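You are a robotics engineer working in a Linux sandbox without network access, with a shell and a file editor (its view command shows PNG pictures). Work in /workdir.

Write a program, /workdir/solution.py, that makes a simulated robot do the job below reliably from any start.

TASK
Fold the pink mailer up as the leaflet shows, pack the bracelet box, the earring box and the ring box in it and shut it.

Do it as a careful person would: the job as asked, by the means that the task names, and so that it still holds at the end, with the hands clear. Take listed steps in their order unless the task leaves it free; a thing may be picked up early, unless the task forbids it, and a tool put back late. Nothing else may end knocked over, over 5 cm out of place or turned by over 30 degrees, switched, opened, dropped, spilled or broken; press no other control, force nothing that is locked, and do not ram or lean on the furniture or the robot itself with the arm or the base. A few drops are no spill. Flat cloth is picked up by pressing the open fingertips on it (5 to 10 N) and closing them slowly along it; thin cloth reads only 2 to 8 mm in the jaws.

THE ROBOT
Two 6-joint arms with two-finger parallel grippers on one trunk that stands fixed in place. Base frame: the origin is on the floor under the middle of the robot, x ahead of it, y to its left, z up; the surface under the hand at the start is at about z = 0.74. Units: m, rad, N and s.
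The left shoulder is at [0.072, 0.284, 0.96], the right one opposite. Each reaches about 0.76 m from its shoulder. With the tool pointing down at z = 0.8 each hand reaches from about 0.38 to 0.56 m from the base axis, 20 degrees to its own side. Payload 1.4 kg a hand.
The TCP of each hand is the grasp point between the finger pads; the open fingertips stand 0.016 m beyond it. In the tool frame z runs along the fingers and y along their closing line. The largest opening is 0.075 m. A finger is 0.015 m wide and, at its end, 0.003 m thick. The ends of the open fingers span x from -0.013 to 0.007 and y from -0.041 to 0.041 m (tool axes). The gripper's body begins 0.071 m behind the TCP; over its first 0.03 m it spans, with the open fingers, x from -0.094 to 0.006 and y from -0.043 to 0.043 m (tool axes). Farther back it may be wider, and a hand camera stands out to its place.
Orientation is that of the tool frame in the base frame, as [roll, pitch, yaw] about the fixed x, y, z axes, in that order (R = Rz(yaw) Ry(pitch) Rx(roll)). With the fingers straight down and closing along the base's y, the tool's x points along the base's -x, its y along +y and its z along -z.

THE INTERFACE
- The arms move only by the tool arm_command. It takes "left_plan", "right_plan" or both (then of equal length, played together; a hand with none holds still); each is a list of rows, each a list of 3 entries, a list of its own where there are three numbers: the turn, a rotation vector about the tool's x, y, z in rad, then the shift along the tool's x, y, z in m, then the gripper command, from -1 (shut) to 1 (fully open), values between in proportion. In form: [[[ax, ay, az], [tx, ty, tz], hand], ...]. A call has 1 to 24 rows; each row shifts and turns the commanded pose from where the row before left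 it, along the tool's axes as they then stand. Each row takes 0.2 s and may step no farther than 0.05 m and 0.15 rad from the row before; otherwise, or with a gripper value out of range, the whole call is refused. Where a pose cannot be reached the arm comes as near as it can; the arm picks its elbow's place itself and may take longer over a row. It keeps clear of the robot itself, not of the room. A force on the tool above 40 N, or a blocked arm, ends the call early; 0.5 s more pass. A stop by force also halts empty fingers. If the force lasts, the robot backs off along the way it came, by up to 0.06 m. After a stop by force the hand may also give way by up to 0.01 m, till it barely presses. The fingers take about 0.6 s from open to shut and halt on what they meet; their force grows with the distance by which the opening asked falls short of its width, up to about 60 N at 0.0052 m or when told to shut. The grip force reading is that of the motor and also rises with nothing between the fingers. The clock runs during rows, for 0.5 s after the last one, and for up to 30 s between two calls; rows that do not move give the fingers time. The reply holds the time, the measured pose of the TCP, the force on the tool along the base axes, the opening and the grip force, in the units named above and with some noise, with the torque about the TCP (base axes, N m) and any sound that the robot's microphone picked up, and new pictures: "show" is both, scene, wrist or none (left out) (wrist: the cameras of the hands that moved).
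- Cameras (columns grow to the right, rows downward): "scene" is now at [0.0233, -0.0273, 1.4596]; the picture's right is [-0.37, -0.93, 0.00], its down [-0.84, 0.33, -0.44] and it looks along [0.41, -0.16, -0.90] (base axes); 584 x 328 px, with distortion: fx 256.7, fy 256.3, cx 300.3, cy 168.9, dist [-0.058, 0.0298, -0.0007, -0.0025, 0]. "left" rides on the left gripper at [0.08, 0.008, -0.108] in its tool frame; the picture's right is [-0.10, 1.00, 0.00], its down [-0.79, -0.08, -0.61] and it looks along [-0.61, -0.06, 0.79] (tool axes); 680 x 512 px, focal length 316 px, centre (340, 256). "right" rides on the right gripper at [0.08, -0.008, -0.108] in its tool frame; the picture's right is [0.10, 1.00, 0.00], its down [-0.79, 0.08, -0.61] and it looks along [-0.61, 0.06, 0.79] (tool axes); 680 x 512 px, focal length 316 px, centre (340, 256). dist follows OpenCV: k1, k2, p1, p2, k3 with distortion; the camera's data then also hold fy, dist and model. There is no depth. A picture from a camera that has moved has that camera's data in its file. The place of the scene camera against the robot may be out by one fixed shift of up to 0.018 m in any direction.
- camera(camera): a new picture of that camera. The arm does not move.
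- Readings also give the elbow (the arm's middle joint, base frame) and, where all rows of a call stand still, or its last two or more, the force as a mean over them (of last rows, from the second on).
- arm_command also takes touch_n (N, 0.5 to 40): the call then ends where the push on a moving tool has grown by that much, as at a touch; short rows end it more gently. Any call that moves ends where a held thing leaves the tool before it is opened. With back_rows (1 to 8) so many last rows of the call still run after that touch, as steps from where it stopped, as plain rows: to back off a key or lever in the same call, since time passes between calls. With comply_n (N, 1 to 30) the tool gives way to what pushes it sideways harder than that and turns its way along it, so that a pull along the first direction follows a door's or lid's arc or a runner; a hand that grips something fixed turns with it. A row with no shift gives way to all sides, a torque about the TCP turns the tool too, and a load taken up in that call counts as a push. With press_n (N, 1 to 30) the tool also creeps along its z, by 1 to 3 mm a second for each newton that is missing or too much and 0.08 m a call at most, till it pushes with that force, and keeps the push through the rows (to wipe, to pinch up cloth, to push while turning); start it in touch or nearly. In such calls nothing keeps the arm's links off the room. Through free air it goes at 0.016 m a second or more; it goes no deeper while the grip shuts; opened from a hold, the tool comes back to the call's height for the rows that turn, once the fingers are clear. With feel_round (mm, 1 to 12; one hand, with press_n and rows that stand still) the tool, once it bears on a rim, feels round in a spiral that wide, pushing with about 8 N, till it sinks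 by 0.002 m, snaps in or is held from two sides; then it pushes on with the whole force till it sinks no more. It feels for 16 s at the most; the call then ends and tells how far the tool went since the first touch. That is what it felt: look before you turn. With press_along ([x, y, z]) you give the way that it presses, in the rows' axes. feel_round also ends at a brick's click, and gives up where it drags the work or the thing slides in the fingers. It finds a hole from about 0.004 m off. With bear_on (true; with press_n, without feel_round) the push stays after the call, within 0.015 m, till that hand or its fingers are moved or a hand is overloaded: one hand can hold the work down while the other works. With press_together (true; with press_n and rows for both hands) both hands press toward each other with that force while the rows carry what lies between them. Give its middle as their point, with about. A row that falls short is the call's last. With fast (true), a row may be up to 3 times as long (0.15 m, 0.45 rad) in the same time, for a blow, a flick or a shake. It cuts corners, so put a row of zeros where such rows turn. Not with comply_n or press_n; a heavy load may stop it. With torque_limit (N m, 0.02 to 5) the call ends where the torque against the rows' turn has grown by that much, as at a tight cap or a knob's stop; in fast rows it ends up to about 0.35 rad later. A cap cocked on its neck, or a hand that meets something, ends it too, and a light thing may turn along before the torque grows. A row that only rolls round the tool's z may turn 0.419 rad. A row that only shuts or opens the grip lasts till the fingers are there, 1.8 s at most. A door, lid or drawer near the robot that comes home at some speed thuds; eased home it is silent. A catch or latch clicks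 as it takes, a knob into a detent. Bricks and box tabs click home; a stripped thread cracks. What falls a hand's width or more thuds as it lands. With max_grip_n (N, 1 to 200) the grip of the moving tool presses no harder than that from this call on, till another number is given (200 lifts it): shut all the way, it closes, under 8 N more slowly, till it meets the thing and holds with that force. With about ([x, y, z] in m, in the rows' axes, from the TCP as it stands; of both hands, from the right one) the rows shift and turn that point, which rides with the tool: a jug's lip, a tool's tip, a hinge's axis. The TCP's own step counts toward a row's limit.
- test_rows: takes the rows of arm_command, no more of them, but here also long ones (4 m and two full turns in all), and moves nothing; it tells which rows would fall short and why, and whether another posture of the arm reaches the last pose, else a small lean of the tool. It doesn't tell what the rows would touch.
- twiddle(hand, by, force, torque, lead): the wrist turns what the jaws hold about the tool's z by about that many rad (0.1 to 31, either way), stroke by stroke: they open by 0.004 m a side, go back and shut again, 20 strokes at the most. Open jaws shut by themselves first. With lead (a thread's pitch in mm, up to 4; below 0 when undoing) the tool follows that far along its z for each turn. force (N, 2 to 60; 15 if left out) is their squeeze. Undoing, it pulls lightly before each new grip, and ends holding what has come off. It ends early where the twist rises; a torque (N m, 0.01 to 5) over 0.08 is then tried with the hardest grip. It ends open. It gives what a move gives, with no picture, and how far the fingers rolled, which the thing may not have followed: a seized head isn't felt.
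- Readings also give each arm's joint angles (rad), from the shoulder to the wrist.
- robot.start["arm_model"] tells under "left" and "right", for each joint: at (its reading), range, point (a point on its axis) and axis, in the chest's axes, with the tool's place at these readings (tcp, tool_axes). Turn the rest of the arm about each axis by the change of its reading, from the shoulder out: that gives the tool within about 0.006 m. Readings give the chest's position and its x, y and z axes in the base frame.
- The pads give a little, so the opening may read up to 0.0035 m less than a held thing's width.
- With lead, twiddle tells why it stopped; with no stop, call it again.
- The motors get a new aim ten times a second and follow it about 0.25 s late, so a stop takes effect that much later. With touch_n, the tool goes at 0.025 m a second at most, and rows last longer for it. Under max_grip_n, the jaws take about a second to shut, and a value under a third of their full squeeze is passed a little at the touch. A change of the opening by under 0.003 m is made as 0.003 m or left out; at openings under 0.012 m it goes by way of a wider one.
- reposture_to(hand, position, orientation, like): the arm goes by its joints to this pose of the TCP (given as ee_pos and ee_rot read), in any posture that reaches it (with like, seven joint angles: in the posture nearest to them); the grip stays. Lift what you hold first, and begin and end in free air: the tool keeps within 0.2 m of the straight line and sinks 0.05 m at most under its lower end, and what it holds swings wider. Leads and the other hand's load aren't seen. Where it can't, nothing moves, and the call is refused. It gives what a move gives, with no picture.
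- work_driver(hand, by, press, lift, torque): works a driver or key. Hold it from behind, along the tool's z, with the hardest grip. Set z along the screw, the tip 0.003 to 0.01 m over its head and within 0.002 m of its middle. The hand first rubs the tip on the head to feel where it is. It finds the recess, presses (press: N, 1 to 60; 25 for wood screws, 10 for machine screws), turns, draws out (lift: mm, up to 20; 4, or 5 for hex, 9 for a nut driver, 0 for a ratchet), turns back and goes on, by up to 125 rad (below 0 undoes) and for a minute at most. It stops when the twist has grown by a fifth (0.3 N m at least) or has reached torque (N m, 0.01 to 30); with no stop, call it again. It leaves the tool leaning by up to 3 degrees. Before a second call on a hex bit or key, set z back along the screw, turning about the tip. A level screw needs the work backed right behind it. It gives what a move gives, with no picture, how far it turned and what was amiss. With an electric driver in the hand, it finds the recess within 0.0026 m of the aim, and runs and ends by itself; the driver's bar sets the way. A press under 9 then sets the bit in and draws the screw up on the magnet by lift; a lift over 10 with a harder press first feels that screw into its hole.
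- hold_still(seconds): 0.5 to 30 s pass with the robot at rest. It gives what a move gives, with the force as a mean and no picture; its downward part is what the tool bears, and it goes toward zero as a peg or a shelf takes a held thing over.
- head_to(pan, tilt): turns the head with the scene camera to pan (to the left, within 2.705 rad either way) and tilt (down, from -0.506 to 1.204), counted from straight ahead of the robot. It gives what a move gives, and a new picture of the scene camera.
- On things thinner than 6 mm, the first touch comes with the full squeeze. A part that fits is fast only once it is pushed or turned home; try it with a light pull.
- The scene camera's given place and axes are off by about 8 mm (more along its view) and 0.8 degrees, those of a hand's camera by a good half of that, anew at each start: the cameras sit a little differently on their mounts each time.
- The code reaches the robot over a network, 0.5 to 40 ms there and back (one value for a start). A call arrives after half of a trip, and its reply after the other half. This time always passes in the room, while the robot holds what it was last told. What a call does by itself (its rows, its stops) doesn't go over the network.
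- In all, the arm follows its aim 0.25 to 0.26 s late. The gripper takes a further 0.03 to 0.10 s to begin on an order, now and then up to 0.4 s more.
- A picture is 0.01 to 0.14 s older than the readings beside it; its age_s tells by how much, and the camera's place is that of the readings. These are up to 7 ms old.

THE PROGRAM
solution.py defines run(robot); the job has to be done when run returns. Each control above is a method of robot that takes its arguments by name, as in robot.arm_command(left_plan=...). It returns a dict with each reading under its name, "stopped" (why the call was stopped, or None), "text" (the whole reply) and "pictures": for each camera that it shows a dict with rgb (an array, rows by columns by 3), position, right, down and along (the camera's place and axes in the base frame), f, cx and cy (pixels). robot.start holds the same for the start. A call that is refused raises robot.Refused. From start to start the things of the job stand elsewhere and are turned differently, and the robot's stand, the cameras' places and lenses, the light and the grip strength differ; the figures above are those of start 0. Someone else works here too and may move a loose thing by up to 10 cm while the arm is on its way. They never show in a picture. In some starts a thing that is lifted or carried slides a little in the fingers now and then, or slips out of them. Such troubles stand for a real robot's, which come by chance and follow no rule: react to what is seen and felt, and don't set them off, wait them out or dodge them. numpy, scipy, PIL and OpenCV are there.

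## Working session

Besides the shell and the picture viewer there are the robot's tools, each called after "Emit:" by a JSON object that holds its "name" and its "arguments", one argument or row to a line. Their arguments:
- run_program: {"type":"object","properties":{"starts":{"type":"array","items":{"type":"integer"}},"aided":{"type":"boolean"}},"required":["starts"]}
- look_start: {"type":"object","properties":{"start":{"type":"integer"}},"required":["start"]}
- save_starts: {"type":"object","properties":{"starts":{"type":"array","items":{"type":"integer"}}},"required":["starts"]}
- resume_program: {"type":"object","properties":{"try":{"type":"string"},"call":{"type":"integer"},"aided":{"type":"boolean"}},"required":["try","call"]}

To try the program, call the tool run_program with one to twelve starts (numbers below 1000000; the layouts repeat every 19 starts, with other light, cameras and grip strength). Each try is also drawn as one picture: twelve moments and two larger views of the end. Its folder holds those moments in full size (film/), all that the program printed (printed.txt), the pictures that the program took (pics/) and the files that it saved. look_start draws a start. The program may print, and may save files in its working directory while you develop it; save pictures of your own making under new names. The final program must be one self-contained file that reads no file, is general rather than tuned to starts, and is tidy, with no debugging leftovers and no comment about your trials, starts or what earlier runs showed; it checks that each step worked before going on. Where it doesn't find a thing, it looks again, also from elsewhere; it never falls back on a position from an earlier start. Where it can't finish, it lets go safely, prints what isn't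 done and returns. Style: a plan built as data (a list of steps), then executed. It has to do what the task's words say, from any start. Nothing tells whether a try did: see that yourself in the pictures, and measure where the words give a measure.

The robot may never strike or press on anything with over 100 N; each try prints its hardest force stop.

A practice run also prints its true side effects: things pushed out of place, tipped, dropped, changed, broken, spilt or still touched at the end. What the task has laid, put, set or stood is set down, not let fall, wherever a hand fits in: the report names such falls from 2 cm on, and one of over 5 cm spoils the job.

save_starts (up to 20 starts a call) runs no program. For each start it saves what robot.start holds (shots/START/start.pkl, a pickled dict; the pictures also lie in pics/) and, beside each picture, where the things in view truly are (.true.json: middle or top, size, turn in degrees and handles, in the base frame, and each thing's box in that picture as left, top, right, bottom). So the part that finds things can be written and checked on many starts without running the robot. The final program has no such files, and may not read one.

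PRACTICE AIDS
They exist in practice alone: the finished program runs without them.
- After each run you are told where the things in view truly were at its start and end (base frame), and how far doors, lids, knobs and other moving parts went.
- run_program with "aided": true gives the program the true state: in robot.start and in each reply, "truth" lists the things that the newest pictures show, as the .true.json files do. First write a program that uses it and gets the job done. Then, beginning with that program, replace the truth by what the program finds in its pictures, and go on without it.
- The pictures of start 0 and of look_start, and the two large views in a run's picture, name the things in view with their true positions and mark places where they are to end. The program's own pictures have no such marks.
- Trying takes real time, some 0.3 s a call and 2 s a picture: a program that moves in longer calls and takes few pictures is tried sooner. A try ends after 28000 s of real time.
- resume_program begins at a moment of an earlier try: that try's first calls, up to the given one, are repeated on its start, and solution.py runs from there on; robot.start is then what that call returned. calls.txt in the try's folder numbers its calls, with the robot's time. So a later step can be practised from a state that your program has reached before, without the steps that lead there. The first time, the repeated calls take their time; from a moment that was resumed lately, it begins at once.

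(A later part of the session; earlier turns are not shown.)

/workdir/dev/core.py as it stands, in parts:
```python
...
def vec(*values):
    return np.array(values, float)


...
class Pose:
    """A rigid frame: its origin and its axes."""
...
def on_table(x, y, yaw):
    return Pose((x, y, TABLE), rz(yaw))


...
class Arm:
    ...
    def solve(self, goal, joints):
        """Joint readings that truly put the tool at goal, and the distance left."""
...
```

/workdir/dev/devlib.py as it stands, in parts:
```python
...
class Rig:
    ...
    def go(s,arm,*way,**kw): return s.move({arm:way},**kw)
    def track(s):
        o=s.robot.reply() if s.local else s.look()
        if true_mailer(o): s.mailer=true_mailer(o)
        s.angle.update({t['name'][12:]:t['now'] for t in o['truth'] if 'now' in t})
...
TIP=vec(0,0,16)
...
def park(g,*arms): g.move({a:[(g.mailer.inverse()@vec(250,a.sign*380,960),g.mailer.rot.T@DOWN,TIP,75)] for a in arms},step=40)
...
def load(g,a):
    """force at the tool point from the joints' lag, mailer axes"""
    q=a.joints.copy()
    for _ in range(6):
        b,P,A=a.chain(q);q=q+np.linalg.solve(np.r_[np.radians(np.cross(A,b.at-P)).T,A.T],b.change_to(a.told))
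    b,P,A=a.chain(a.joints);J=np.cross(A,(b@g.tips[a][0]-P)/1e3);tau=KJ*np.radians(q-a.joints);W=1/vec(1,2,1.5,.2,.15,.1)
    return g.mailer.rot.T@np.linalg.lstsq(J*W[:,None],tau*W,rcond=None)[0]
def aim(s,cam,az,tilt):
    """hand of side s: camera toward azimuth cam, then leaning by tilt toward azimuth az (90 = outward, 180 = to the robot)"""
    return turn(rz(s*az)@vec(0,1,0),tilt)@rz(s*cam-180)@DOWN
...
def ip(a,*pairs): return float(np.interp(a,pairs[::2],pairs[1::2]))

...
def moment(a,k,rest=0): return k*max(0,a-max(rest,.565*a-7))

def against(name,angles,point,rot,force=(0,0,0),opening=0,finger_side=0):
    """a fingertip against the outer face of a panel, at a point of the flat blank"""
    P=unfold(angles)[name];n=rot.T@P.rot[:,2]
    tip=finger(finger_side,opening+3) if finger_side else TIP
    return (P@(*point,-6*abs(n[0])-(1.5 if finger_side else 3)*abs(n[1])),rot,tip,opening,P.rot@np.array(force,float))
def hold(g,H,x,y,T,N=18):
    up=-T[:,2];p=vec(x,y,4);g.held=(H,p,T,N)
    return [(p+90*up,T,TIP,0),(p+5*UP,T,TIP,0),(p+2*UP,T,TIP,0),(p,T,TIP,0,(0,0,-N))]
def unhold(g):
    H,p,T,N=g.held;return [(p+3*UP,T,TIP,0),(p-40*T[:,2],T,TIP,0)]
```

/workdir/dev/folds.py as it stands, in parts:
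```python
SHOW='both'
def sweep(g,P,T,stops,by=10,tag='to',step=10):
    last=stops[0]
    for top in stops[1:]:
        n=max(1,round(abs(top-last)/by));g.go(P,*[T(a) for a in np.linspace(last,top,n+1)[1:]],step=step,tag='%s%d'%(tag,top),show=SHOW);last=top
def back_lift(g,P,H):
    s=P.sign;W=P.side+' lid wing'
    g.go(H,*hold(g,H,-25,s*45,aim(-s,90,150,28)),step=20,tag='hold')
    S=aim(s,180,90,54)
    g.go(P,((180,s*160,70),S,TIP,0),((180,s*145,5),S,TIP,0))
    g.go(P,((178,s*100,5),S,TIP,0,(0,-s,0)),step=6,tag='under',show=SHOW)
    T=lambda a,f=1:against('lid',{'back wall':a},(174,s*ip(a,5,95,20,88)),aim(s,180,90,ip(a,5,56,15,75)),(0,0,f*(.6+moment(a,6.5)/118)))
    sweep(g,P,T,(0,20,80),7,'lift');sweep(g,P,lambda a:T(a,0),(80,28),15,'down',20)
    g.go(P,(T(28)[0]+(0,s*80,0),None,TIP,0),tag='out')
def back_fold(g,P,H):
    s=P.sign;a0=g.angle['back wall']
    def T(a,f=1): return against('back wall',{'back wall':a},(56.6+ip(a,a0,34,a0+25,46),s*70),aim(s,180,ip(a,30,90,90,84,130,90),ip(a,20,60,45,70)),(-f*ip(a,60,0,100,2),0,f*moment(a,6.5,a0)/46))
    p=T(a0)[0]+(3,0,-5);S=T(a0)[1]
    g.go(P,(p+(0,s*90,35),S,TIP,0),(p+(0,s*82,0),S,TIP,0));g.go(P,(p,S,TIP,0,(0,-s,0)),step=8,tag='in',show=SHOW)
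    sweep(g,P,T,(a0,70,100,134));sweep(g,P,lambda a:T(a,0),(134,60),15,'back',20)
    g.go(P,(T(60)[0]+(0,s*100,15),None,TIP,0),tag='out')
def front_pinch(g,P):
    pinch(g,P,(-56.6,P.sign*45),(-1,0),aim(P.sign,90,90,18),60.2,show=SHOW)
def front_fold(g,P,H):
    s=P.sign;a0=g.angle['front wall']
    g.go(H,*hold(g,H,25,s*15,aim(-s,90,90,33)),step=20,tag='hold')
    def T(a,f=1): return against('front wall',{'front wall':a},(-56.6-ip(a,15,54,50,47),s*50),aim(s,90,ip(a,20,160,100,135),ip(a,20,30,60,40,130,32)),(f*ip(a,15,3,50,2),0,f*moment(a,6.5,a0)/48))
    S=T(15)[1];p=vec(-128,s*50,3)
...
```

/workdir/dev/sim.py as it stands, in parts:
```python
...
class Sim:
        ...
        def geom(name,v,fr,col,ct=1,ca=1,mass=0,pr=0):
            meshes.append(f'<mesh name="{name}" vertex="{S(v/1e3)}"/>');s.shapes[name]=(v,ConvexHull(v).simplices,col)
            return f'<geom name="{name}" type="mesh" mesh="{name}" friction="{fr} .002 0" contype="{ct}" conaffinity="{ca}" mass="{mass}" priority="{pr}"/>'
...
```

```bash
cd /workdir/dev; cat sim.py loc.py mk.py l3.py l4.py; cat keep.py | head -30
```

```text
# my own rough model of the robot and the blank, for planning
import mujoco,pickle,numpy as np,cv2
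from scipy.spatial import ConvexHull
from scipy.spatial.transform import Rotation as Rot
import core; from core import *
exec(open('/workdir/dev/panels.py').read())
S=lambda a:' '.join('%.6g'%v for v in np.ravel(a))
def box(x0,x1,y0,y1,z0,z1): return np.array([(x,y,z) for x in(x0,x1) for y in(y0,y1) for z in(z0,z1)],float)
def rod(a,b,r):
    d=unit(b-a);u=unit(np.cross(d,(.3,.5,.8)));v=np.cross(d,u);t=np.linspace(0,2*np.pi,10)[:-1]
    ring=r*(np.outer(np.cos(t),u)+np.outer(np.sin(t),v));return np.r_[a+ring,b+ring]
def sl(z,x0,x1,t): return [(x,y,z) for x in(x0,x1) for y in(0,t)]
FING=[np.array(sl(16,-6,6,3)+sl(4,-13,6.5,5),float),np.array(sl(4,-13,6.5,5)+sl(-25,-41,7,12),float),np.array(sl(-25,-41,7,12)+sl(-45,-74,7,22)+sl(-62,-94,7,22),float)]
STIFF={'front wall':6.5,'back wall':6.5,'lid':5.9,'tuck flap':5.5,'ear':2.0,'wing':3.6}
PARTS=('body','motor','cam','wrist','wrist2','p1','m1','p2','m2')
class Refused(Exception): pass
class Sim:
    Refused=Refused
    def __init__(s,mailer=(380,0,0),rest={},muf=1.0,muc=.5,err=0,seed=0,latched=(),neg=-170,boxes=()):
        st=pickle.load(open('/workdir/shots/13/start.pkl','rb'));s.start=st;s.rng=np.random.default_rng(seed);s.err=err
        core.Arm.SAG=np.zeros(6);s.arms={k:Arm(k,st) for k in('left','right')};meshes=[];s.shapes={}
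        def geom(name,v,fr,col,ct=1,ca=1,mass=0,pr=0):
            meshes.append(f'<mesh name="{name}" vertex="{S(v/1e3)}"/>');s.shapes[name]=(v,ConvexHull(v).simplices,col)
            return f'<geom name="{name}" type="mesh" mesh="{name}" friction="{fr} .002 0" contype="{ct}" conaffinity="{ca}" mass="{mass}" priority="{pr}"/>'
        W='';act='';eq=''
        for k,a in s.arms.items():
            K=k[0].upper();ct,ca=(2,5) if k=='left' else (4,3);P=a.points;T=a.tool;col=(200,160,120) if k=='left' else (120,180,120)
            G=lambda n,v,fr=.6:geom(K+n,v,fr,col,ct,ca,pr=2)
            cen=np.r_[(P[:4]+P[1:5])/2,[P[5],T@(-40,0,-100)]]
            for j in range(6):
                W+=f'<body name="{K}{j}" gravcomp="1"><inertial pos="{S(cen[j]/1e3)}" mass="{max(.2,a.MASSES[j])}" diaginertia=".002 .002 .002"/><joint name="{K}{j}" pos="{S(P[j]/1e3)}" axis="{S(a.axes[j])}" armature="{.03 if j<3 else .004}" damping="{(6,12,6,.9,.8,.4)[j]}" frictionloss="{(.3,.8,.35,.06,.05,.04)[j]}" solimpfriction=".99 .999 .001" solreffriction=".004 1"/>'
                act+=f'<position joint="{K}{j}" kp="{(100,250,100,20,17,10)[j]}"/>'
                if j==1: W+=G('upper',rod(P[1],P[2],38))
                if j==2: W+=G('fore',rod(P[2]+(P[3]-P[2])*.1,P[3],35))
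                if j==3: W+=G('wrist',rod(P[3]-a.axes[3]*35,P[3]+a.axes[3]*35,32))+G('wrist2',rod(P[4]-a.axes[4]*10,P[4]+a.axes[4]*70,30))
            W+=G('body',T@box(-94,6,-47,47,-85,-62))+G('motor',T@rod(vec(-44,0,-85),vec(-44,0,-195),28))+G('cam',T@(box(-21,21,-21,21,-21,21)@ry(-37).T+(88,8*a.sign,-118)))+G('bar',T@rod(vec(-20,0,-140),vec(80,0,-140),7))
            for n,g in(('p',1),('m',-1)):
                W+=f'<body name="{K}{n}" gravcomp="1"><inertial pos="{S(T@(0,0,-40)/1e3)}" mass=".1" diaginertia="1e-4 1e-4 1e-4"/><joint name="{K}{n}" type="slide" axis="{S(T.rot[:,1]*g)}" range="0 .0375" armature=".5" damping="60" solreflimit=".004 1"/>'
                W+=''.join(G(n+str(i),T@(f*(1,g,1)),muf) for i,f in enumerate(FING))+'</body>'
            act+=f'<position joint="{K}p" kp="40000" forcerange="-120 120"/>';eq+=f'<joint joint1="{K}p" joint2="{K}m" solref=".003 1" solimp=".99 .999 .001"/>'
            W+='</body>'*6
        def panel(n):
            par,c,u,o=PANELS[n];v=np.array([(x,y,z) for x,y in o for z in(0,3)]);area=ConvexHull(o).volume
            if n.endswith('ear'): v[:,0]=np.sign(v[:,0])*np.maximum(abs(v[:,0]),60.2)
            k=next((v_ for k_,v_ in STIFF.items() if n.endswith(k_)),4.0)*.0573
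            j='<freejoint/>' if not par else f'<joint name="{n}" pos="{S(c/1e3)}" axis="{S(np.cross(u,UP))}" stiffness="{k}" damping="{k*.05}" armature="5e-5" range="{np.radians(neg)} 3" solreflimit=".004 1"/>'
            return f'<body name="{n}">'+j+geom(n,v,muc,(190,150,240),mass=area*6e-7*(4 if not par else 1))+''.join(panel(m) for m in PANELS if PANELS[m][0]==n)+'</body>'
        W+=panel('base')+geom('table',box(180,900,-600,600,700,740),.35,(150,200,220),pr=1)
        for i,(sz,at) in enumerate(boxes): W+=f'<body pos="{S(np.array(at)/1e3)}"><freejoint/>'+geom('box%d'%i,box(*np.outer(sz,(-.5,.5)).ravel()),.5,(200,200,0),mass=.03)+'</body>'
        ex=''.join(f'<exclude body1="{d} outer wall" body2="{d} inner wall"/><exclude body1="base" body2="{d} inner wall"/>' for d in('left','right'))
        s.m=m=mujoco.MjModel.from_xml_string(f'<mujoco><compiler angle="radian"/><option timestep=".001" integrator="implicitfast" cone="elliptic" impratio="10"/><default><geom solref=".003 1" solimp=".97 .995 .001"/></default><asset>{"".join(meshes)}</asset><worldbody>{W}</worldbody><contact>{ex}</contact><equality>{eq}</equality><actuator>{act}</actuator></mujoco>')
        s.d=d=mujoco.MjData(m);s.d2=mujoco.MjData(m);s.names=[n for n in PANELS if n!='base'];s.hq=np.array([m.joint(n).qposadr[0] for n in s.names]);s.bq=m.jnt_qposadr[m.body('base').jntadr[0]]
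        M=on_table(*mailer);d.qpos[s.bq:s.bq+7]=np.r_[M.at/1e3,Rot.from_matrix(M.rot).as_quat(scalar_first=True)]
        d.qpos[s.hq]=m.qpos_spring[s.hq]=np.radians([rest.get(n,0) for n in s.names]);s.latched=set(latched);s.cmd={};s.shots=[];s.touch={};s.peak=np.zeros(len(s.hq));s.off={}
        for i,(k,a) in enumerate(s.arms.items()):
            q=a.solve(Pose((250,a.sign*380,976),DOWN),a.joints)[0];s.cmd[k]=[a.chain(q)[0],q,75.];s.off[k]=s.rng.normal(size=6)*err*vec(.12,.1,.12,.15,.15,.3)
            d.qpos[8*i:8*i+8]=np.r_[np.radians(q-a.zero+s.off[k]),.0375,.0375];d.ctrl[7*i:7*i+7]=d.qpos[8*i:8*i+7]
        s.run(300);s.start=dict(st,**s.reply(),local=s);s.start['pictures']=st['pictures'];s.touch={}
    def run(s,n,goal=None):
        m,d=s.m,s.d
        if goal is not None: d.ctrl[6::7]=np.where(goal[6::7]>d.qpos[6:16:8],np.maximum(d.ctrl[6::7],d.qpos[6:16:8]),d.ctrl[6::7])
        c0=d.ctrl.copy();f=np.zeros(6)
        for i in range(0,n,10):
            if goal is not None:
                c=c0+(goal-c0)*(i+10)/n;c[6::7]=d.ctrl[6::7]+np.clip(goal[6::7]-d.ctrl[6::7],-.0007,.0007);d.ctrl[:]=c
            mujoco.mj_step(m,d,10);q=d.qpos[s.hq];y=.216;s.peak=np.maximum(s.peak,np.degrees(q))
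            m.qpos_spring[s.hq]=np.clip(m.qpos_spring[s.hq],np.minimum(.565*(q-y),q-y),np.maximum(.565*(q+y),q+y))
            for side in('left','right'):
                ix=[s.names.index(side+n) for n in(' outer wall',' wall top',' inner wall')]
                if q[ix[1]]+q[ix[2]]>3.07 and q[ix[0]]>1.4: s.latched.add(side)
                if side in s.latched:
                    m.qpos_spring[s.hq[ix]]=np.pi/2
                    for j in ix: m.joint(s.names[j]).stiffness=6;m.joint(s.names[j]).damping=.1
            if i%50==0:
                for j in range(d.ncon):
                    a,b=sorted((m.geom(d.contact[j].geom1).name,m.geom(d.contact[j].geom2).name))
                    if a=='table' or b=='table' and a[0] not in 'LR': continue
                    mujoco.mj_contactForce(m,d,j,f)
                    if f[0]>.3: s.touch[a,b]=max(s.touch.get((a,b),0),f[0])
    def reply(s):
        d=s.d;o=dict(stopped=None,text='',pictures={},time_s=d.time,dry2=1)
        for i,(k,a) in enumerate(s.arms.items()):
            q=np.degrees(d.qpos[8*i:8*i+6])+a.zero-s.off[k];T,P,A=a.chain(q);J=np.r_[np.cross(A,(T.at-P)/1e3).T,A.T]
            o.update({k+'_ee_pos':T.at/1e3,k+'_ee_rot':Rot.from_matrix(T.rot).as_euler('xyz'),k+'_joint angles':np.insert(np.radians(q),2,0),k+'_width':2*d.qpos[8*i+6],k+'_wrist_force':-np.linalg.solve(J.T,d.actuator_force[7*i:7*i+6])[:3],k+'_grip_force':-d.actuator_force[7*i+6]/2})
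        R=d.body('base').xmat.reshape(3,3)
        o['truth']=[dict(name='pink mailer',centre=d.body('base').xpos.copy(),yaw=np.degrees(np.arctan2(R[1,0],R[0,0]))-90,tilt=np.degrees(np.arccos(min(1,R[2,2]))))]+[dict(name='pink mailer '+n,now=np.degrees(d.qpos[j]),pivot=d.xanchor[s.m.joint(n).id].copy()) for n,j in zip(s.names,s.hq)]
        return o
    def arm_command(s,show=None,max_grip_n=None,**kw):
        n=max(len(kw.get(k+'_plan',[])) for k in s.arms);text=''
        for r in range(n):
            goal=s.d.ctrl.copy();shut=False
            for i,(k,a) in enumerate(s.arms.items()):
                if k+'_plan' in kw:
                    if max_grip_n: s.m.actuator_forcerange[7*i+6]=(-2*min(60,max_grip_n),120)
                    t,sh,g=kw[k+'_plan'][r];assert np.linalg.norm(t)<=.15 and np.linalg.norm(sh)<=.05
                    T=s.cmd[k][0]@Pose(1e3*np.array(sh),exp_rot(np.degrees(t)));q,e=a.solve(T,s.cmd[k][1]);w=(g+1)*37.5
                    shut|=w!=s.cmd[k][2] and np.linalg.norm(sh)<1e-5 and np.linalg.norm(t)<1e-4;s.cmd[k]=[T,q,w]
                    if e>2: text='out of reach'
                    goal[7*i:7*i+7]=np.r_[np.radians(q-a.zero+s.off[k]),(w if w else -5)/2e3]
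            s.run(700 if shut else 200,goal)
            s.d2.qpos[:]=s.d.qpos;s.d2.qpos[:6]=goal[:6];s.d2.qpos[8:14]=goal[7:13];mujoco.mj_kinematics(s.m,s.d2)
            for nm,(v,_,_) in s.shapes.items():
                if nm[0] in'LR' and nm[1:] not in('upper','fore'):
                    b=s.d2.body(s.m.geom(nm).bodyid[0]);w=v@b.xmat.reshape(3,3).T+b.xpos*1e3;cam=nm[1:] in('cam','bar');w=w[w[:,2]<(845 if cam else 890)]
                    if len(w) and w[:,0].min()<(156 if cam else 184): s.touch[nm,'KEEP']=max(s.touch.get((nm,'KEEP'),0),(156 if cam else 184)-w[:,0].min())
            near=min((1e3*mujoco.mj_geomDistance(s.m,s.d2,s.m.geom('L'+a).id,s.m.geom('R'+b).id,.03,None) or 30,a,b) for a in PARTS for b in PARTS)
            if near[0]<20: s.touch['L'+near[1],'R'+near[2]+'!']=max(s.touch.get(('L'+near[1],'R'+near[2]+'!'),0),20-near[0])
        s.run(400,goal);o=s.reply();o['text']=text
        if show: s.snap()
        return o
    def camera(s,camera): return s.reply()
    def hold_still(s,seconds): s.run(int(min(seconds,3)*1000));return s.reply()
    def head_to(s,**k): return s.reply()
    def contacts(s):
        ab=lambda n:n if n[0] in 'LR' else ''.join(w[0] for w in n.split()) if ' ' in n else n
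        t=' '.join('%s~%s:%.0f'%(ab(a),ab(b),f) for (a,b),f in sorted(s.touch.items()));s.touch={};return t
    def snap(s,tag=''):
        tri=[];d=s.d
        for n,(v,fs,col) in s.shapes.items():
            if n in('table','plate') or n[1:] in('upper','fore','wrist','wrist2'): continue
            b=d.body(s.m.geom(n).bodyid[0]);w=v@b.xmat.reshape(3,3).T+b.xpos*1e3;tri+=[(w[f],col) for f in fs]
        s.shots.append((tri,d.body('base').xpos*1e3))
    def picture(s,views=((200,30),),size=230,span=380,cols=6):
        ims=[];c=s.shots[0][1]+(0,0,70)
        for i,(tri,_) in enumerate(s.shots):
            col_=[]
            for az,el in views:
                e=rz(az)@ry(-el)@vec(1,0,0);r=unit(np.cross(UP,e));R=np.array([r,np.cross(r,e),e]);im=np.full((size,size,3),235,np.uint8);zb=np.full((size,size),-1e9)
                for w,col in tri:
                    p=(w-c)@R.T*size/span;p[:,:2]+=size/2;n=np.cross(p[1]-p[0],p[2]-p[0])
                    if abs(n[2])<1e-6: continue
                    mk=np.zeros((size,size),np.uint8);cv2.fillConvexPoly(mk,(p[:,:2]*16).astype(np.int32),1,shift=4);y,x=np.nonzero(mk)
                    z=np.clip(p[0,2]-(n[0]*(x-p[0,0])+n[1]*(y-p[0,1]))/n[2],p[:,2].min(),p[:,2].max());ok=z>zb[y,x];zb[y[ok],x[ok]]=z[ok]
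                    im[y[ok],x[ok]]=np.array(col)*(.5+.5*abs(unit(n)@unit(vec(.4,-.6,.7))))
                col_.append(im)
            im=np.vstack(col_);cv2.putText(im,str(i),(3,14),0,.5,(0,0,0),1);ims.append(im)
        cols=min(cols,len(ims));ims+=[ims[0]*0]*(-len(ims)%cols)
        cv2.imwrite('/tmp/a.png',np.vstack([np.hstack(ims[i:i+cols]) for i in range(0,len(ims),cols)]))
#!/usr/bin/env python3
# loc.py exp.py [key=value ...]: run an experiment on my own model
import sys,os,time,numpy as np
from sim import *
src=open('core.py').read()+open('panels.py').read()+open('devlib.py').read()+open('folds.py').read()+'STATE=None\nBASE=0\n'+open(sys.argv[1]).read()
G={};exec(compile(src,'exp','exec'),G);G['Arm'].SAG=np.zeros(6)
kw=dict(G.get('LOCAL',{}));views=G.get('VIEWS',((200,30),))
for a in sys.argv[2:]:
    k,v=a.split('=',1)
    if k.isupper(): G[k]=eval(v)
    else: kw[k]=eval(v)
os.chdir('/tmp');t=time.time();r=Sim(**kw)
try: G['run'](r)
finally:
    if r.shots: r.picture(G.get('VIEWS',views))
    print('end',G['angles'](r.reply()),'sim %.0fs real %.0fs'%(r.d.time,time.time()-t))
#!/usr/bin/env python3
# mk.py exp.py [run call]
import sys,glob,pickle,base64,re,py_compile
src=open('core.py').read()+open('panels.py').read()+open('devlib.py').read()+open('folds.py').read()
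state='STATE=None\nBASE=0\n'
if len(sys.argv)>2:
    d=sorted(glob.glob('/workdir/runs/'+sys.argv[2]+'*'))[-1];n=int(sys.argv[3])
    log=pickle.load(open(d+'/log.pkl','rb'));base=int(re.search(r'^BASE=(\d+)',open(d+'/solution.py').read(),re.M).group(1))
    st=log[n-base-1]['state']
    src=src.replace("""[Arm(k,robot.start) for k in('left','right')] if STATE is None else pickle.loads(base64.b64decode(STATE))[0]""","""[revive(d) for d in pickle.loads(base64.b64decode(STATE))[0]]""").replace("s.mailer=pickle.loads(base64.b64decode(STATE))[1]","s.mailer=Pose(**pickle.loads(base64.b64decode(STATE))[1])")
    state='STATE=%r\nBASE=%d\ndef revive(d):\n    a=Arm.__new__(Arm);a.__dict__={k:(Pose(**v) if isinstance(v,dict) else v) for k,v in d.items()};return a\n'%(base64.b64encode(pickle.dumps(st)),n)
    print(d.split('/')[-1],n)
open('../solution.py','w').write(src+state+open(sys.argv[1]).read());py_compile.compile('../solution.py',doraise=True)
LOCAL=dict(mailer=(330,0,-10),rest={'right lid wing':15});VIEWS=((235,35),)
def run(robot):
    g=Rig(robot);L,R=g.arms;g.track()
    back_lift(g,R,L);g.track();back_fold(g,R,L);g.go(L,*unhold(g))
LOCAL=dict(mailer=(395,0,0),rest={'right lid wing':18,'back wall':69,'lid':-2});VIEWS=((235,35),)
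def run(robot):
    g=Rig(robot);L,R=g.arms;g.track()
    front_pinch(g,R);park(g,R);g.track();front_fold(g,R,L)
import pickle,re,numpy as np,mujoco
from sim import *
np.set_printoptions(precision=0,suppress=True,linewidth=200)
T=pickle.load(open('/workdir/runs/022_start13/tests.pkl','rb'));r=Sim();m,d=r.m,r.d
def put(side,P):
    a=r.arms[side];q,e=a.solve(P,r.cmd[side][1]);i=0 if side=='left' else 8;d.qpos[i:i+6]=np.radians(q-a.zero);d.qpos[i+6:i+8]=0;mujoco.mj_kinematics(m,d);return e
def cloud(n): b=d.body(m.geom(n).bodyid[0]);return r.shapes[n][0]@b.xmat.reshape(3,3).T+b.xpos*1e3
rows=[]
for kind,side,P,t in T:
    mm=re.search(r'row 3: the arm would meet (.*?); short by ([\d.]+) m',t)
    if not mm or 'row 2' in t or 'row 1' in t: continue
    sh=1e3*float(mm.group(2))
    if kind=='body' and 'body' in mm.group(1):
        put(side,Pose(P[2][0]+(sh,0,0),P[2][1]));K=side[0].upper()
        C={n[1:]:cloud(n) for n in r.shapes if n[0]==K and n[1:] not in('upper',)}
        low=sorted((v[v[:,2]<900][:,0].min(),k) for k,v in C.items() if (v[:,2]<900).any())
        k=low[0][1];v=C[k];v=v[v[:,2]<900];p=v[v[:,0].argmin()];rows.append((k,*p,C[k][:,2].min(),C['cam'].mean(0)))
    if kind=='arms' and 'other' in mm.group(1):
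        for k,s in(('left',1),('right',-1)): put(k,Pose(P[k][2][0]+(0,s*sh,0),P[k][2][1]))
        D=sorted((1e3*mujoco.mj_geomDistance(m,d,m.geom(a).id,m.geom(b).id,.2,None),a,b) for a in r.shapes if a[0]=='L' for b in r.shapes if b[0]=='R')
        print('%.0f %s-%s'%D[0],end='; ')
print();print(len(rows))
for k in sorted(set(x[0] for x in rows)):
    print(k,' '.join('(%.0f,%.0f,%.0f)'%(x[1],abs(x[2]),x[4]) for x in sorted(rows,key=lambda x:x[4]) if x[0]==k))
```

```bash
cd /workdir; ls; ls runs; ls start0 start0/pics; python3 -c "
import json;d=json.load(open('shots/13/pics/000_scene.true.json')) if __import__('os').path.exists('shots/13/pics/000_scene.true.json') else None
print(json.dumps(d)[:5000])"; ls shots/13 shots/13/*
```

```text
__pycache__
dev
pics
runs
shots
solution.py
start0
002_start13
003_start14
004_start13
005_start13
006_start13
007_start6
007_start7
007_start9
008_start13
009_start13
010_start13
011_start13
012_start13
013_start13
014_start13
015_start13
016_start13
017_start13
018_start13
019_start13
020_start13
021_start13
022_start13
023_start13
024_start13
025_start13
026_start13
027_start13
start0:
pics

start0/pics:
000_left.json
000_left.png
000_right.json
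000_right.png
000_scene.json
000_scene.png
{"time_s": 0.0, "things": [{"name": "pink mailer", "centre": [0.421, 0.005, 0.741], "size": [0.186, 0.113, 0.003], "yaw": -97.0, "tilt": 0, "foot_top_z": [0.74, 0.743], "box": [284, 147, 338, 179]}, {"name": "bracelet box", "centre": [0.419, -0.299, 0.749], "size": [0.09, 0.045, 0.018], "yaw": 132.0, "tilt": 0, "foot_top_z": [0.74, 0.758], "box": [380, 155, 406, 176]}, {"name": "pink mailer inside", "top": [0.425, 0.005, 0.743], "size": [0.142, 0.086], "yaw": -97.0}, {"name": "earring box", "centre": [0.318, -0.262, 0.749], "size": [0.055, 0.04, 0.018], "yaw": -94.0, "tilt": 0, "foot_top_z": [0.74, 0.758], "box": [378, 182, 395, 196]}, {"name": "ring box", "centre": [0.395, 0.36, 0.75], "size": [0.04, 0.04, 0.02], "yaw": -80.0, "tilt": 0, "foot_top_z": [0.74, 0.76], "box": [210, 157, 223, 170]}, {"name": "pink mailer left front ear", "centre": [0.35, 0.129, 0.741], "handles": [[0.356, 0.148, 0.741]], "moves": "turns", "axis": [0.99, -0.12, 0.0], "pivot": [0.345, 0.105, 0.741], "now": -0.0, "shut_open": [90.0, 0.0], "box": [268, 170, 284, 186]}, {"name": "pink mailer right wall top", "centre": [0.403, -0.152, 0.741], "moves": "turns", "axis": [-0.99, 0.12, 0.0], "pivot": [0.403, -0.148, 0.741], "now": 0.0, "shut_open": [90.0, 0.0], "box": [351, 155, 355, 181]}, {"name": "pink mailer right inner wall", "centre": [0.399, -0.185, 0.741], "handles": [[0.397, -0.207, 0.741]], "moves": "turns", "axis": [-0.99, 0.12, 0.0], "pivot": [0.403, -0.155, 0.741], "now": 0.0, "shut_open": [90.0, 0.0], "box": [353, 155, 371, 182]}, {"name": "pink mailer right outer wall", "centre": [0.407, -0.118, 0.741], "moves": "turns", "axis": [-0.99, 0.12, 0.0], "pivot": [0.411, -0.088, 0.741], "now": -0.0, "shut_open": [90.0, 0.0], "box": [334, 152, 354, 182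]}, {"name": "pink mailer right front ear", "centre": [0.323, -0.099, 0.741], "handles": [[0.325, -0.119, 0.741]], "moves": "turns", "axis": [-0.99, 0.12, 0.0], "pivot": [0.324, -0.074, 0.741], "now": -0.0, "shut_open": [90.0, 0.0], "box": [332, 179, 348, 194]}, {"name": "pink mailer front wall", "centre": [0.335, 0.015, 0.741], "moves": "turns", "axis": [0.12, 0.99, 0.0], "pivot": [0.365, 0.012, 0.741], "now": 0.0, "shut_open": [90.0, 0.0], "box": [281, 171, 333, 194]}, {"name": "pink mailer left outer wall", "centre": [0.436, 0.128, 0.741], "moves": "turns", "axis": [0.99, -0.12, 0.0], "pivot": [0.432, 0.098, 0.741], "now": -0.0, "shut_open": [90.0, 0.0], "box": [268, 143, 289, 171]}, {"name": "pink mailer left wall top", "centre": [0.44, 0.162, 0.741], "moves": "turns", "axis": [0.99, -0.12, 0.0], "pivot": [0.44, 0.158, 0.741], "now": 0.0, "shut_open": [90.0, 0.0], "box": [270, 144, 274, 160]}, {"name": "pink mailer right back ear", "centre": [0.493, -0.119, 0.741], "handles": [[0.487, -0.138, 0.741]], "moves": "turns", "axis": [-0.99, 0.12, 0.0], "pivot": [0.498, -0.094, 0.741], "now": 0.0, "shut_open": [90.0, 0.0], "box": [337, 139, 351, 154]}, {"name": "pink mailer left inner wall", "centre": [0.444, 0.195, 0.741], "handles": [[0.446, 0.217, 0.741]], "moves": "turns", "axis": [0.99, -0.12, 0.0], "pivot": [0.44, 0.165, 0.741], "now": 0.0, "shut_open": [90.0, 0.0], "box": [252, 143, 273, 166]}, {"name": "pink mailer left back ear", "centre": [0.52, 0.109, 0.741], "handles": [[0.518, 0.129, 0.741]], "moves": "turns", "axis": [0.99, -0.12, 0.0], "pivot": [0.519, 0.084, 0.741], "now": 0.0, "shut_open": [90.0, 0.0], "box": [278, 133, 290, 145]}]}
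shots/13/start.pkl

shots/13:
pics
start.pkl

shots/13/pics:
000_left.json
000_left.png
000_left.true.json
000_right.json
000_right.png
000_right.true.json
000_scene.json
000_scene.png
000_scene.true.json
```

View /workdir/start0/pics/000_scene.png

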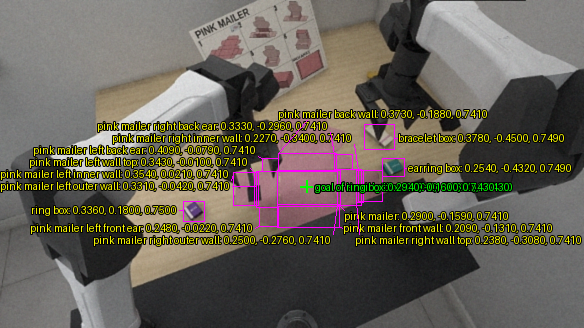

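```bash
cd /workdir; ls pics | head; ls runs/026_start13 runs/026_start13/film; cat dev/mont.py dev/crop.py dev/tops.py dev/e14.py
```

```text
runs/026_start13:
calls.txt
film
film.png
log.pkl
pics
printed.txt
solution.py

runs/026_start13/film:
00_75s.png
01_87s.png
02_98s.png
03_102s.png
04_106s.png
05_108s.png
06_109s.png
07_111s.png
08_116s.png
09_118s.png
10_123s.png
11_124s.png
import sys,glob
from PIL import Image, ImageDraw
# usage: mont.py run cols scale name1 name2 ...   (wrist pictures are turned 180 deg)
run=sorted(glob.glob('/workdir/runs/'+sys.argv[1]+'*'))[-1]; cols=int(sys.argv[2]); sc=float(sys.argv[3])
fs=[]
for n in sys.argv[4:]: fs+=sorted(glob.glob(run+'/pics/'+n+'*.png'))
ims=[]
for f in fs:
    im=Image.open(f).convert('RGB')
    if 'scene' not in f: im=im.rotate(180)
    im=im.resize((int(im.width*sc),int(im.height*sc)),Image.LANCZOS)
    ImageDraw.Draw(im).text((3,3),f.split('/')[-1][:-4],fill=(255,255,0)); ims.append(im)
W=max(i.width for i in ims);H=max(i.height for i in ims)
out=Image.new('RGB',(W*min(cols,len(ims)),H*((len(ims)+cols-1)//cols)))
for k,i in enumerate(ims): out.paste(i,((k%cols)*W,(k//cols)*H))
out.save('/tmp/a.png'); print(out.size)
import sys,glob
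from PIL import Image, ImageDraw
# usage: crop.py run cols scale x0 y0 x1 y1 names...
run=sorted(glob.glob('/workdir/runs/'+sys.argv[1]+'*'))[-1]; cols=int(sys.argv[2]); sc=float(sys.argv[3]); box=tuple(map(int,sys.argv[4:8]))
fs=[]
for n in sys.argv[8:]: fs+=sorted(glob.glob(run+'/pics/'+n+'*.png'))
ims=[]
for f in fs:
    im=Image.open(f).convert('RGB')
    if 'scene' not in f: im=im.rotate(180)
    im=im.crop(box)
    im=im.resize((int(im.width*sc),int(im.height*sc)),Image.LANCZOS)
    ImageDraw.Draw(im).text((3,3),f.split('/')[-1][:-4],fill=(255,255,0)); ims.append(im)
W=max(i.width for i in ims);H=max(i.height for i in ims)
out=Image.new('RGB',(W*min(cols,len(ims)),H*((len(ims)+cols-1)//cols)))
for k,i in enumerate(ims): out.paste(i,((k%cols)*W,(k//cols)*H))
out.save('/tmp/a.png'); print(out.size)
import pickle,json,numpy as np,cv2
from core import *
ims=[]
for n in range(19):
    s=pickle.load(open(f'/workdir/shots/{n}/start.pkl','rb'))
    v=View(s['pictures']['scene'])
    xs=np.arange(800,40,-4.);ys=np.arange(600,-600,-4.)
    X,Y=np.meshgrid(xs,ys,indexing='ij');p=v.project(np.c_[X.ravel(),Y.ravel(),np.full(X.size,740.)]).astype(np.float32)
    im=cv2.remap(np.asarray(s['pictures']['scene']['rgb']),p[:,0].reshape(X.shape),p[:,1].reshape(X.shape),cv2.INTER_LINEAR)
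    for x in(200,300): cv2.line(im,(0,(800-x)//4),(300,(800-x)//4),(0,255,255),1)
    cv2.circle(im,(150,(800-330)//4),2,(0,255,0),-1)
    cv2.putText(im,str(n),(2,14),0,.5,(255,255,0),1);ims.append(im)
ims.append(ims[0]*0)
cv2.imwrite('/tmp/a.png',np.vstack([np.hstack(ims[i:i+5]) for i in range(0,20,5)])[...,::-1])
LOCAL=dict(mailer=(337,7,-9),rest={'back wall':24,'right lid wing':19});VIEWS=((235,35),)
HX,HY,HT,HA,TOP,N,W=-15,55,33,155,145,18,70
def run(robot):
    g=Rig(robot);L,R=g.arms;P,H=R,L;s=P.sign;U=(1,0)
    h=lambda z,f=0:((HX,s*HY,z),aim(-s,90,HA,HT),TIP,0,(0,0,-f))
    if g.local: g.go(H,h(60),h(9),h(4),h(4,N))
    else: g.aims[H]=(g.mailer@Pose(vec(*h(4)[0])-h(4)[1]@TIP,h(4)[1]),vec(0,0,-N))
    def T(a,f=1): return (arc((56.6,s*70),U,ip(a,0,45,60,47,120,47),a,ip(a,0,0,30,3,90,6,150,3,180,0)),aim(s,180,ip(a,20,90,90,82,130,90),ip(a,15,60,35,72,120,72,170,45)),TIP,0,f*nrm(U,a,moment(a,6.5)/46,ip(a,50,0,100,3,130,6,170,2)))
    g.go(P,((170,s*150,30),aim(s,180,90,60),TIP,0),((104,s*152,25),aim(s,180,90,52),TIP,0),((104,s*148,10),aim(s,180,90,52),TIP,0))
    g.go(P,((104,s*120,10),*T(15)[1:4]),step=8,tag='in',show='both')
    g.go(P,((104,s*70,12),*T(15)[1:4],(0,-s,0)),step=8,tag='in',show='both')
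    last=30
    for top in(50,80,100,120,130,140):
        g.go(P,*[T(a) for a in np.arange(last,top+1,10)],step=10,tag='to%d'%top,show='both');last=top+10
    d=-h(0)[1][:,2]
    g.go(H,h(4),(h(0)[0]+40*d,None,TIP,0),((HX-50,-s*90,100),aim(-s,90,130,30),TIP,0),((-60,-s*220,120),None,TIP,0),tag='leave',show='both')
    for a in(150,160,170,180): g.go(P,T(a),step=10,tag='press%d'%a,show='both')
    g.go(P,*[T(a,ip(a,100,0,170,.9)) for a in np.arange(170,69,-10)],step=10,tag='back',show='both')
    g.go(P,((90,s*200,70),None,TIP,0),tag='off',show='both')
```

```bash
cd /workdir/dev; python3 - <<'E'
s=open('folds.py').read()
a=s.index('def back_lift');b=s.index('def front_pinch')
s=s[:a]+'''def back_fold(g,P,H):
    s=P.sign
    g.go(H,*hold(g,H,-18,s*15,aim(-s,90,HAZ,HT)),step=20,tag='hold')
    S=aim(s,180,90,54)
    g.go(P,((180,s*160,70),S,TIP,0),((180,s*145,5),S,TIP,0))
    g.go(P,((178,s*100,5),S,TIP,0,(0,-s,0)),step=6,tag='under',show=SHOW)
    def T(a,f=1):
        r=ip(a,20,118,50,R1,130,R2)
        return against('back wall',{'back wall':a},(56.6+r,s*ip(a,5,95,20,88,40,68)),aim(s,180,ip(a,30,90,90,85,130,90),ip(a,5,56,15,72)),(0,0,f*(.6+moment(a,6.5)/r)))
    sweep(g,P,T,(0,20,50,90,134),7,'to');sweep(g,P,lambda a:T(a,0),(134,60),15,'back',20)
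    g.go(P,(T(60)[0]+(10,s*100,0),None,TIP,0),tag='out')
HAZ,HT,R1,R2=135,30,70,64
'''+s[b:]
open('folds.py','w').write(s)
E
cat > l3.py <<'E'
LOCAL=dict(mailer=(330,0,-10),rest={'right lid wing':15});VIEWS=((235,35),)
def run(robot):
    g=Rig(robot);L,R=g.arms;g.track()
    back_fold(g,R,L);g.go(L,*unhold(g))
E
./loc.py l3.py
```

```text
2 hold l(-19,-14,6) e(-1,1,2) F(-5,4,27) w-0 Rw=15 M330,-0,740 -10 t0  Lm0~base:26
3  r(180,-146,5) e(0,-1,0) F(-1,-1,0) w-0 Rw=15 M330,-0,740 -10 t0  Lm0~base:28
4 under r(180,-104,4) e(2,-4,-1) F(4,-3,-2) w-0 Rw=35 M330,0,740 -10 t0  Lm0~base:26 Rp0~rlw:3 Rp1~rlw:3
5 to20 r(172,-93,35) e(3,-5,-1) F(5,-4,-3) w-0 Rw=30 b=13 lid=6 M331,1,740 -9 t0  Lm0~base:26 Rp0~rlw:2 Rp1~rlw:3
6 to50 r(114,-71,55) e(6,-3,5) F(7,-3,-2) w-0 Rw=21 b=50 lid=8 M331,1,740 -9 t0  Lm0~base:28 Rp0~rlw:8 Rp1~rlw:2 Rp2~rlw:2
7 to90 r(64,-71,72) e(0,-3,3) F(8,-4,0) w-0 Rw=17 b=91 lid=5 M331,1,740 -9 t0  Lm0~base:26 Rm0~lid:5 Rp0~lid:4 Rp0~rlw:4 Rp2~rlw:0
8 to134 r(23,-71,55) e(5,-3,2) F(8,-6,10) w-0 Rw=17 b=133 lid=-33 tuck=-12 M330,1,740 -9 t0  Lm0~base:26 Lwrist2~tf:2 Rm0~lid:10 Rm0~rlw:1
9 back60 r(98,-68,58) e(-1,0,1) F(-3,0,3) w-0 Rw=20 b=71 lid=-10 tuck=-14 M330,1,740 -9 t0  Lm0~base:26 Lwrist2~tf:6 Rbody~rlw:0 Rm0~lid:7 Rm0~rlw:0 Rp0~lid:0 Rp1~lid:2 Rp1~rlw:1
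10 out r(109,-169,58) e(0,-1,0) F(-4,2,2) w-0 Rw=17 b=66 lid=-13 tuck=-14 M330,1,740 -9 t0  Lm0~base:26
11  l(-31,-2,39) e(1,-1,0) F(2,-2,-2) w-0 Rw=17 b=66 lid=-13 tuck=-14 M330,1,740 -9 t0  Lm0~base:24
end Rw=17 b=66 lid=-13 tuck=-14 M330,1,740 -9 t0 sim 24s real 8s
```

View /tmp/a.png

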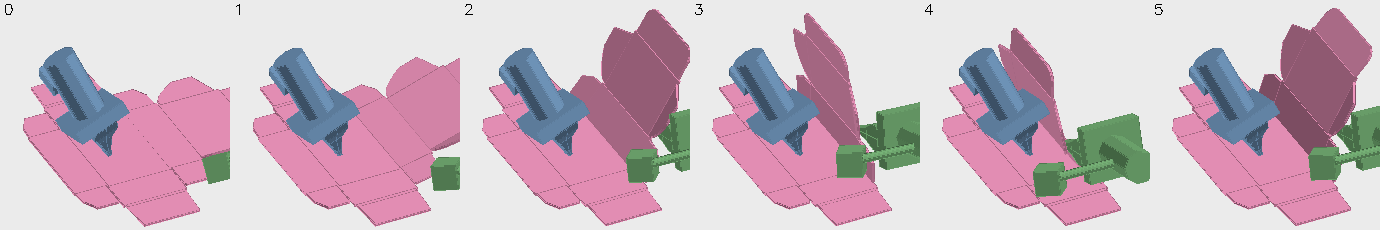

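```bash
cd /workdir/dev; cat > geo.py <<'E'
# static clearance checks on my own model
from sim import *
np.set_printoptions(precision=0,suppress=True,linewidth=200)
src=open('devlib.py').read();exec(src[src.index('def aim('):src.index('def ip(')]);TIP=vec(0,0,16)
class Geo:
    def __init__(s,**kw):
        s.r=Sim(**kw);s.m,s.d=s.r.m,s.r.d;s.M=on_table(*kw.get('mailer',(380,0,0)));s.q={k:s.r.cmd[k][1] for k in s.r.arms}
    def place(s,x,y,yaw):
        s.M=on_table(x,y,yaw);b=s.r.bq;s.d.qpos[b:b+7]=np.r_[s.M.at/1e3,Rot.from_matrix(s.M.rot).as_quat(scalar_first=True)];mujoco.mj_kinematics(s.m,s.d)
    def fold(s,ang): s.d.qpos[s.r.hq]=np.radians([ang.get(n,0) for n in s.r.names]);mujoco.mj_kinematics(s.m,s.d)
    def put(s,side,p,rot,tp=TIP,w=0):
        a=s.r.arms[side];q,e=a.solve(s.M@Pose(np.array(p,float)-rot@tp,rot),s.q[side]);i=0 if side=='left' else 8
        s.d.qpos[i:i+6]=np.radians(q-a.zero);s.d.qpos[i+6:i+8]=w/2e3;mujoco.mj_kinematics(s.m,s.d);s.margin=np.minimum(q-a.limits[:,0],a.limits[:,1]-q).min();s.last=q;return e
    def cloud(s,n): b=s.d.body(s.m.geom(n).bodyid[0]);return s.r.shapes[n][0]@b.xmat.reshape(3,3).T+b.xpos*1e3
    def parts(s,side,skip=()): return [n for n in s.r.shapes if n[0]==side[0].upper() and n[1:] not in skip]
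    def keep(s,side):
        out=99
        for n in s.parts(side,('upper','fore')):
            v=s.cloud(n);cam=n[1:] in('cam','bar');top=845 if cam else 890
            lo,hi=v[v[:,2]<top],v[v[:,2]>=top]
            if not len(lo): continue
            x=lo[:,0].min()
            if len(hi): t=(top-lo[:,None,2])/(hi[None,:,2]-lo[:,None,2]);x=min(x,(lo[:,None,0]+t*(hi[None,:,0]-lo[:,None,0])).min())
            out=min(out,x-(156 if cam else 184))
        return out
    def floor(s,side): return min(s.cloud(n)[:,2].min() for n in s.parts(side,('p0','m0')))-740
    def dist(s,A,B,far=.06):
        return min((1e3*(mujoco.mj_geomDistance(s.m,s.d,s.m.geom(a).id,s.m.geom(b).id,far,None) or far),a,b) for a in A for b in B)
E
cat > g1.py <<'E'
from geo import *
import itertools
G=Geo();G.place(300,0,-10);out=[]
for X,Y,cam,az,t in itertools.product((-25,-10),(15,45),(60,90,120,150),(90,110,130,150,170),(20,28,36,44)):
    e=G.put('left',(X,Y,4),aim(1,cam,az,t))
    if e>1 or G.keep('left')<3 or G.floor('left')<8: continue
    for lid in range(0,-60,-3):
        G.fold({'back wall':134,'lid':lid});d=G.dist(G.parts('left'),['lid','tuck flap','left lid wing','back wall','left back ear'])
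        if d[0]>0: break
    out.append((lid,X,Y,cam,az,t,round(G.keep('left')),round(G.floor('left'))))
for o in sorted(out)[::-1][:12]: print(o)
E
python3 g1.py
```

```text
(-39, -10, 45, 90, 170, 28, 4, 12)
(-39, -10, 15, 90, 130, 36, 12, 9)
(-42, -10, 45, 90, 150, 28, 14, 11)
(-42, -10, 45, 90, 130, 36, 18, 9)
(-42, -10, 15, 90, 150, 28, 9, 11)
(-42, -25, 45, 120, 150, 36, 8, 9)
(-42, -25, 45, 90, 170, 20, 6, 13)
(-42, -25, 15, 90, 130, 28, 5, 11)
(-45, -10, 15, 90, 170, 20, 15, 13)
(-45, -25, 45, 90, 150, 20, 10, 13)
(-45, -25, 45, 90, 130, 28, 10, 11)
(-45, -25, 15, 90, 150, 20, 5, 13)
```

```bash
cd /workdir/dev; sed -i 's/hold(g,H,-18,s\*15,aim(-s,90,HAZ,HT))/hold(g,H,-12,s*-15,aim(-s,90,HAZ,HT))/; s/HAZ,HT,R1,R2=135,30,70,64/HAZ,HT,R1,R2=132,34,70,64/' folds.py; cat > l3.py <<'E'
LOCAL=dict(mailer=(300,0,-10),rest={'right lid wing':15});VIEWS=((235,35),)
def run(robot):
    g=Rig(robot);L,R=g.arms;g.track()
    back_fold(g,R,L);g.go(L,*unhold(g));park(g,L,R);g.track()
E
./loc.py l3.py | cut -c1-200 | tail -8; ./mk.py l3.py 023 27
```

```text
6 to50 r(114,-70,55) e(6,-2,5) F(7,-2,-2) w-0 Rw=20 b=51 lid=8 M302,1,740 -9 t0  Lbody~KEEP:8 Lm0~base:29 Rp0~rlw:6 Rp1~rlw:1 Rp2~rlw:2
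7 to90 r(63,-70,71) e(-1,-2,2) F(7,-4,-1) w-0 Rw=17 b=93 lid=5 M302,1,740 -9 t0  Lbody~KEEP:8 Lm0~base:28 Rm0~lid:5 Rp0~lid:4 Rp0~rlw:4 Rp2~rlw:0
8 to134 r(24,-71,54) e(6,-3,1) F(9,-7,10) w-0 Rw=17 b=134 lid=-32 tuck=-11 M301,1,740 -9 t0  Lbody~KEEP:8 Lm0~base:27 Lwrist2~tf:2 Rcam~KEEP:4 Rm0~lid:8 Rm0~rlw:1
9 back60 r(98,-68,58) e(-1,0,1) F(-3,0,3) w-0 Rw=21 b=72 lid=-10 tuck=-6 M301,1,740 -9 t0  Lbody~KEEP:8 Lm0~base:26 Lwrist2~tf:9 Rbody~rlw:0 Rm0~lid:8 Rm0~rlw:0 Rp0~lid:1 Rp1~lid:2 Rp1~rlw:1
10 out r(109,-169,58) e(0,-1,1) F(-3,2,3) w-0 Rw=17 b=66 lid=-13 tuck=-6 M301,1,740 -9 t0  Lbody~KEEP:8 Lm0~base:25
11  l(-26,30,37) e(1,-1,0) F(2,-3,-3) w-0 Rw=17 b=66 lid=-13 tuck=-6 M301,1,740 -9 t0  Lbody~KEEP:2 Lm0~base:21
12  l(-115,366,220) e(0,0,0) F(-3,-2,-1) w75 r(16,-382,219) e(0,1,-1) F(1,1,-1) w75 Rw=17 b=66 lid=-13 tuck=-6 M301,1,740 -9 t0  
end Rw=17 b=66 lid=-13 tuck=-6 M301,1,740 -9 t0 sim 26s real 8s
023_start13 27
```

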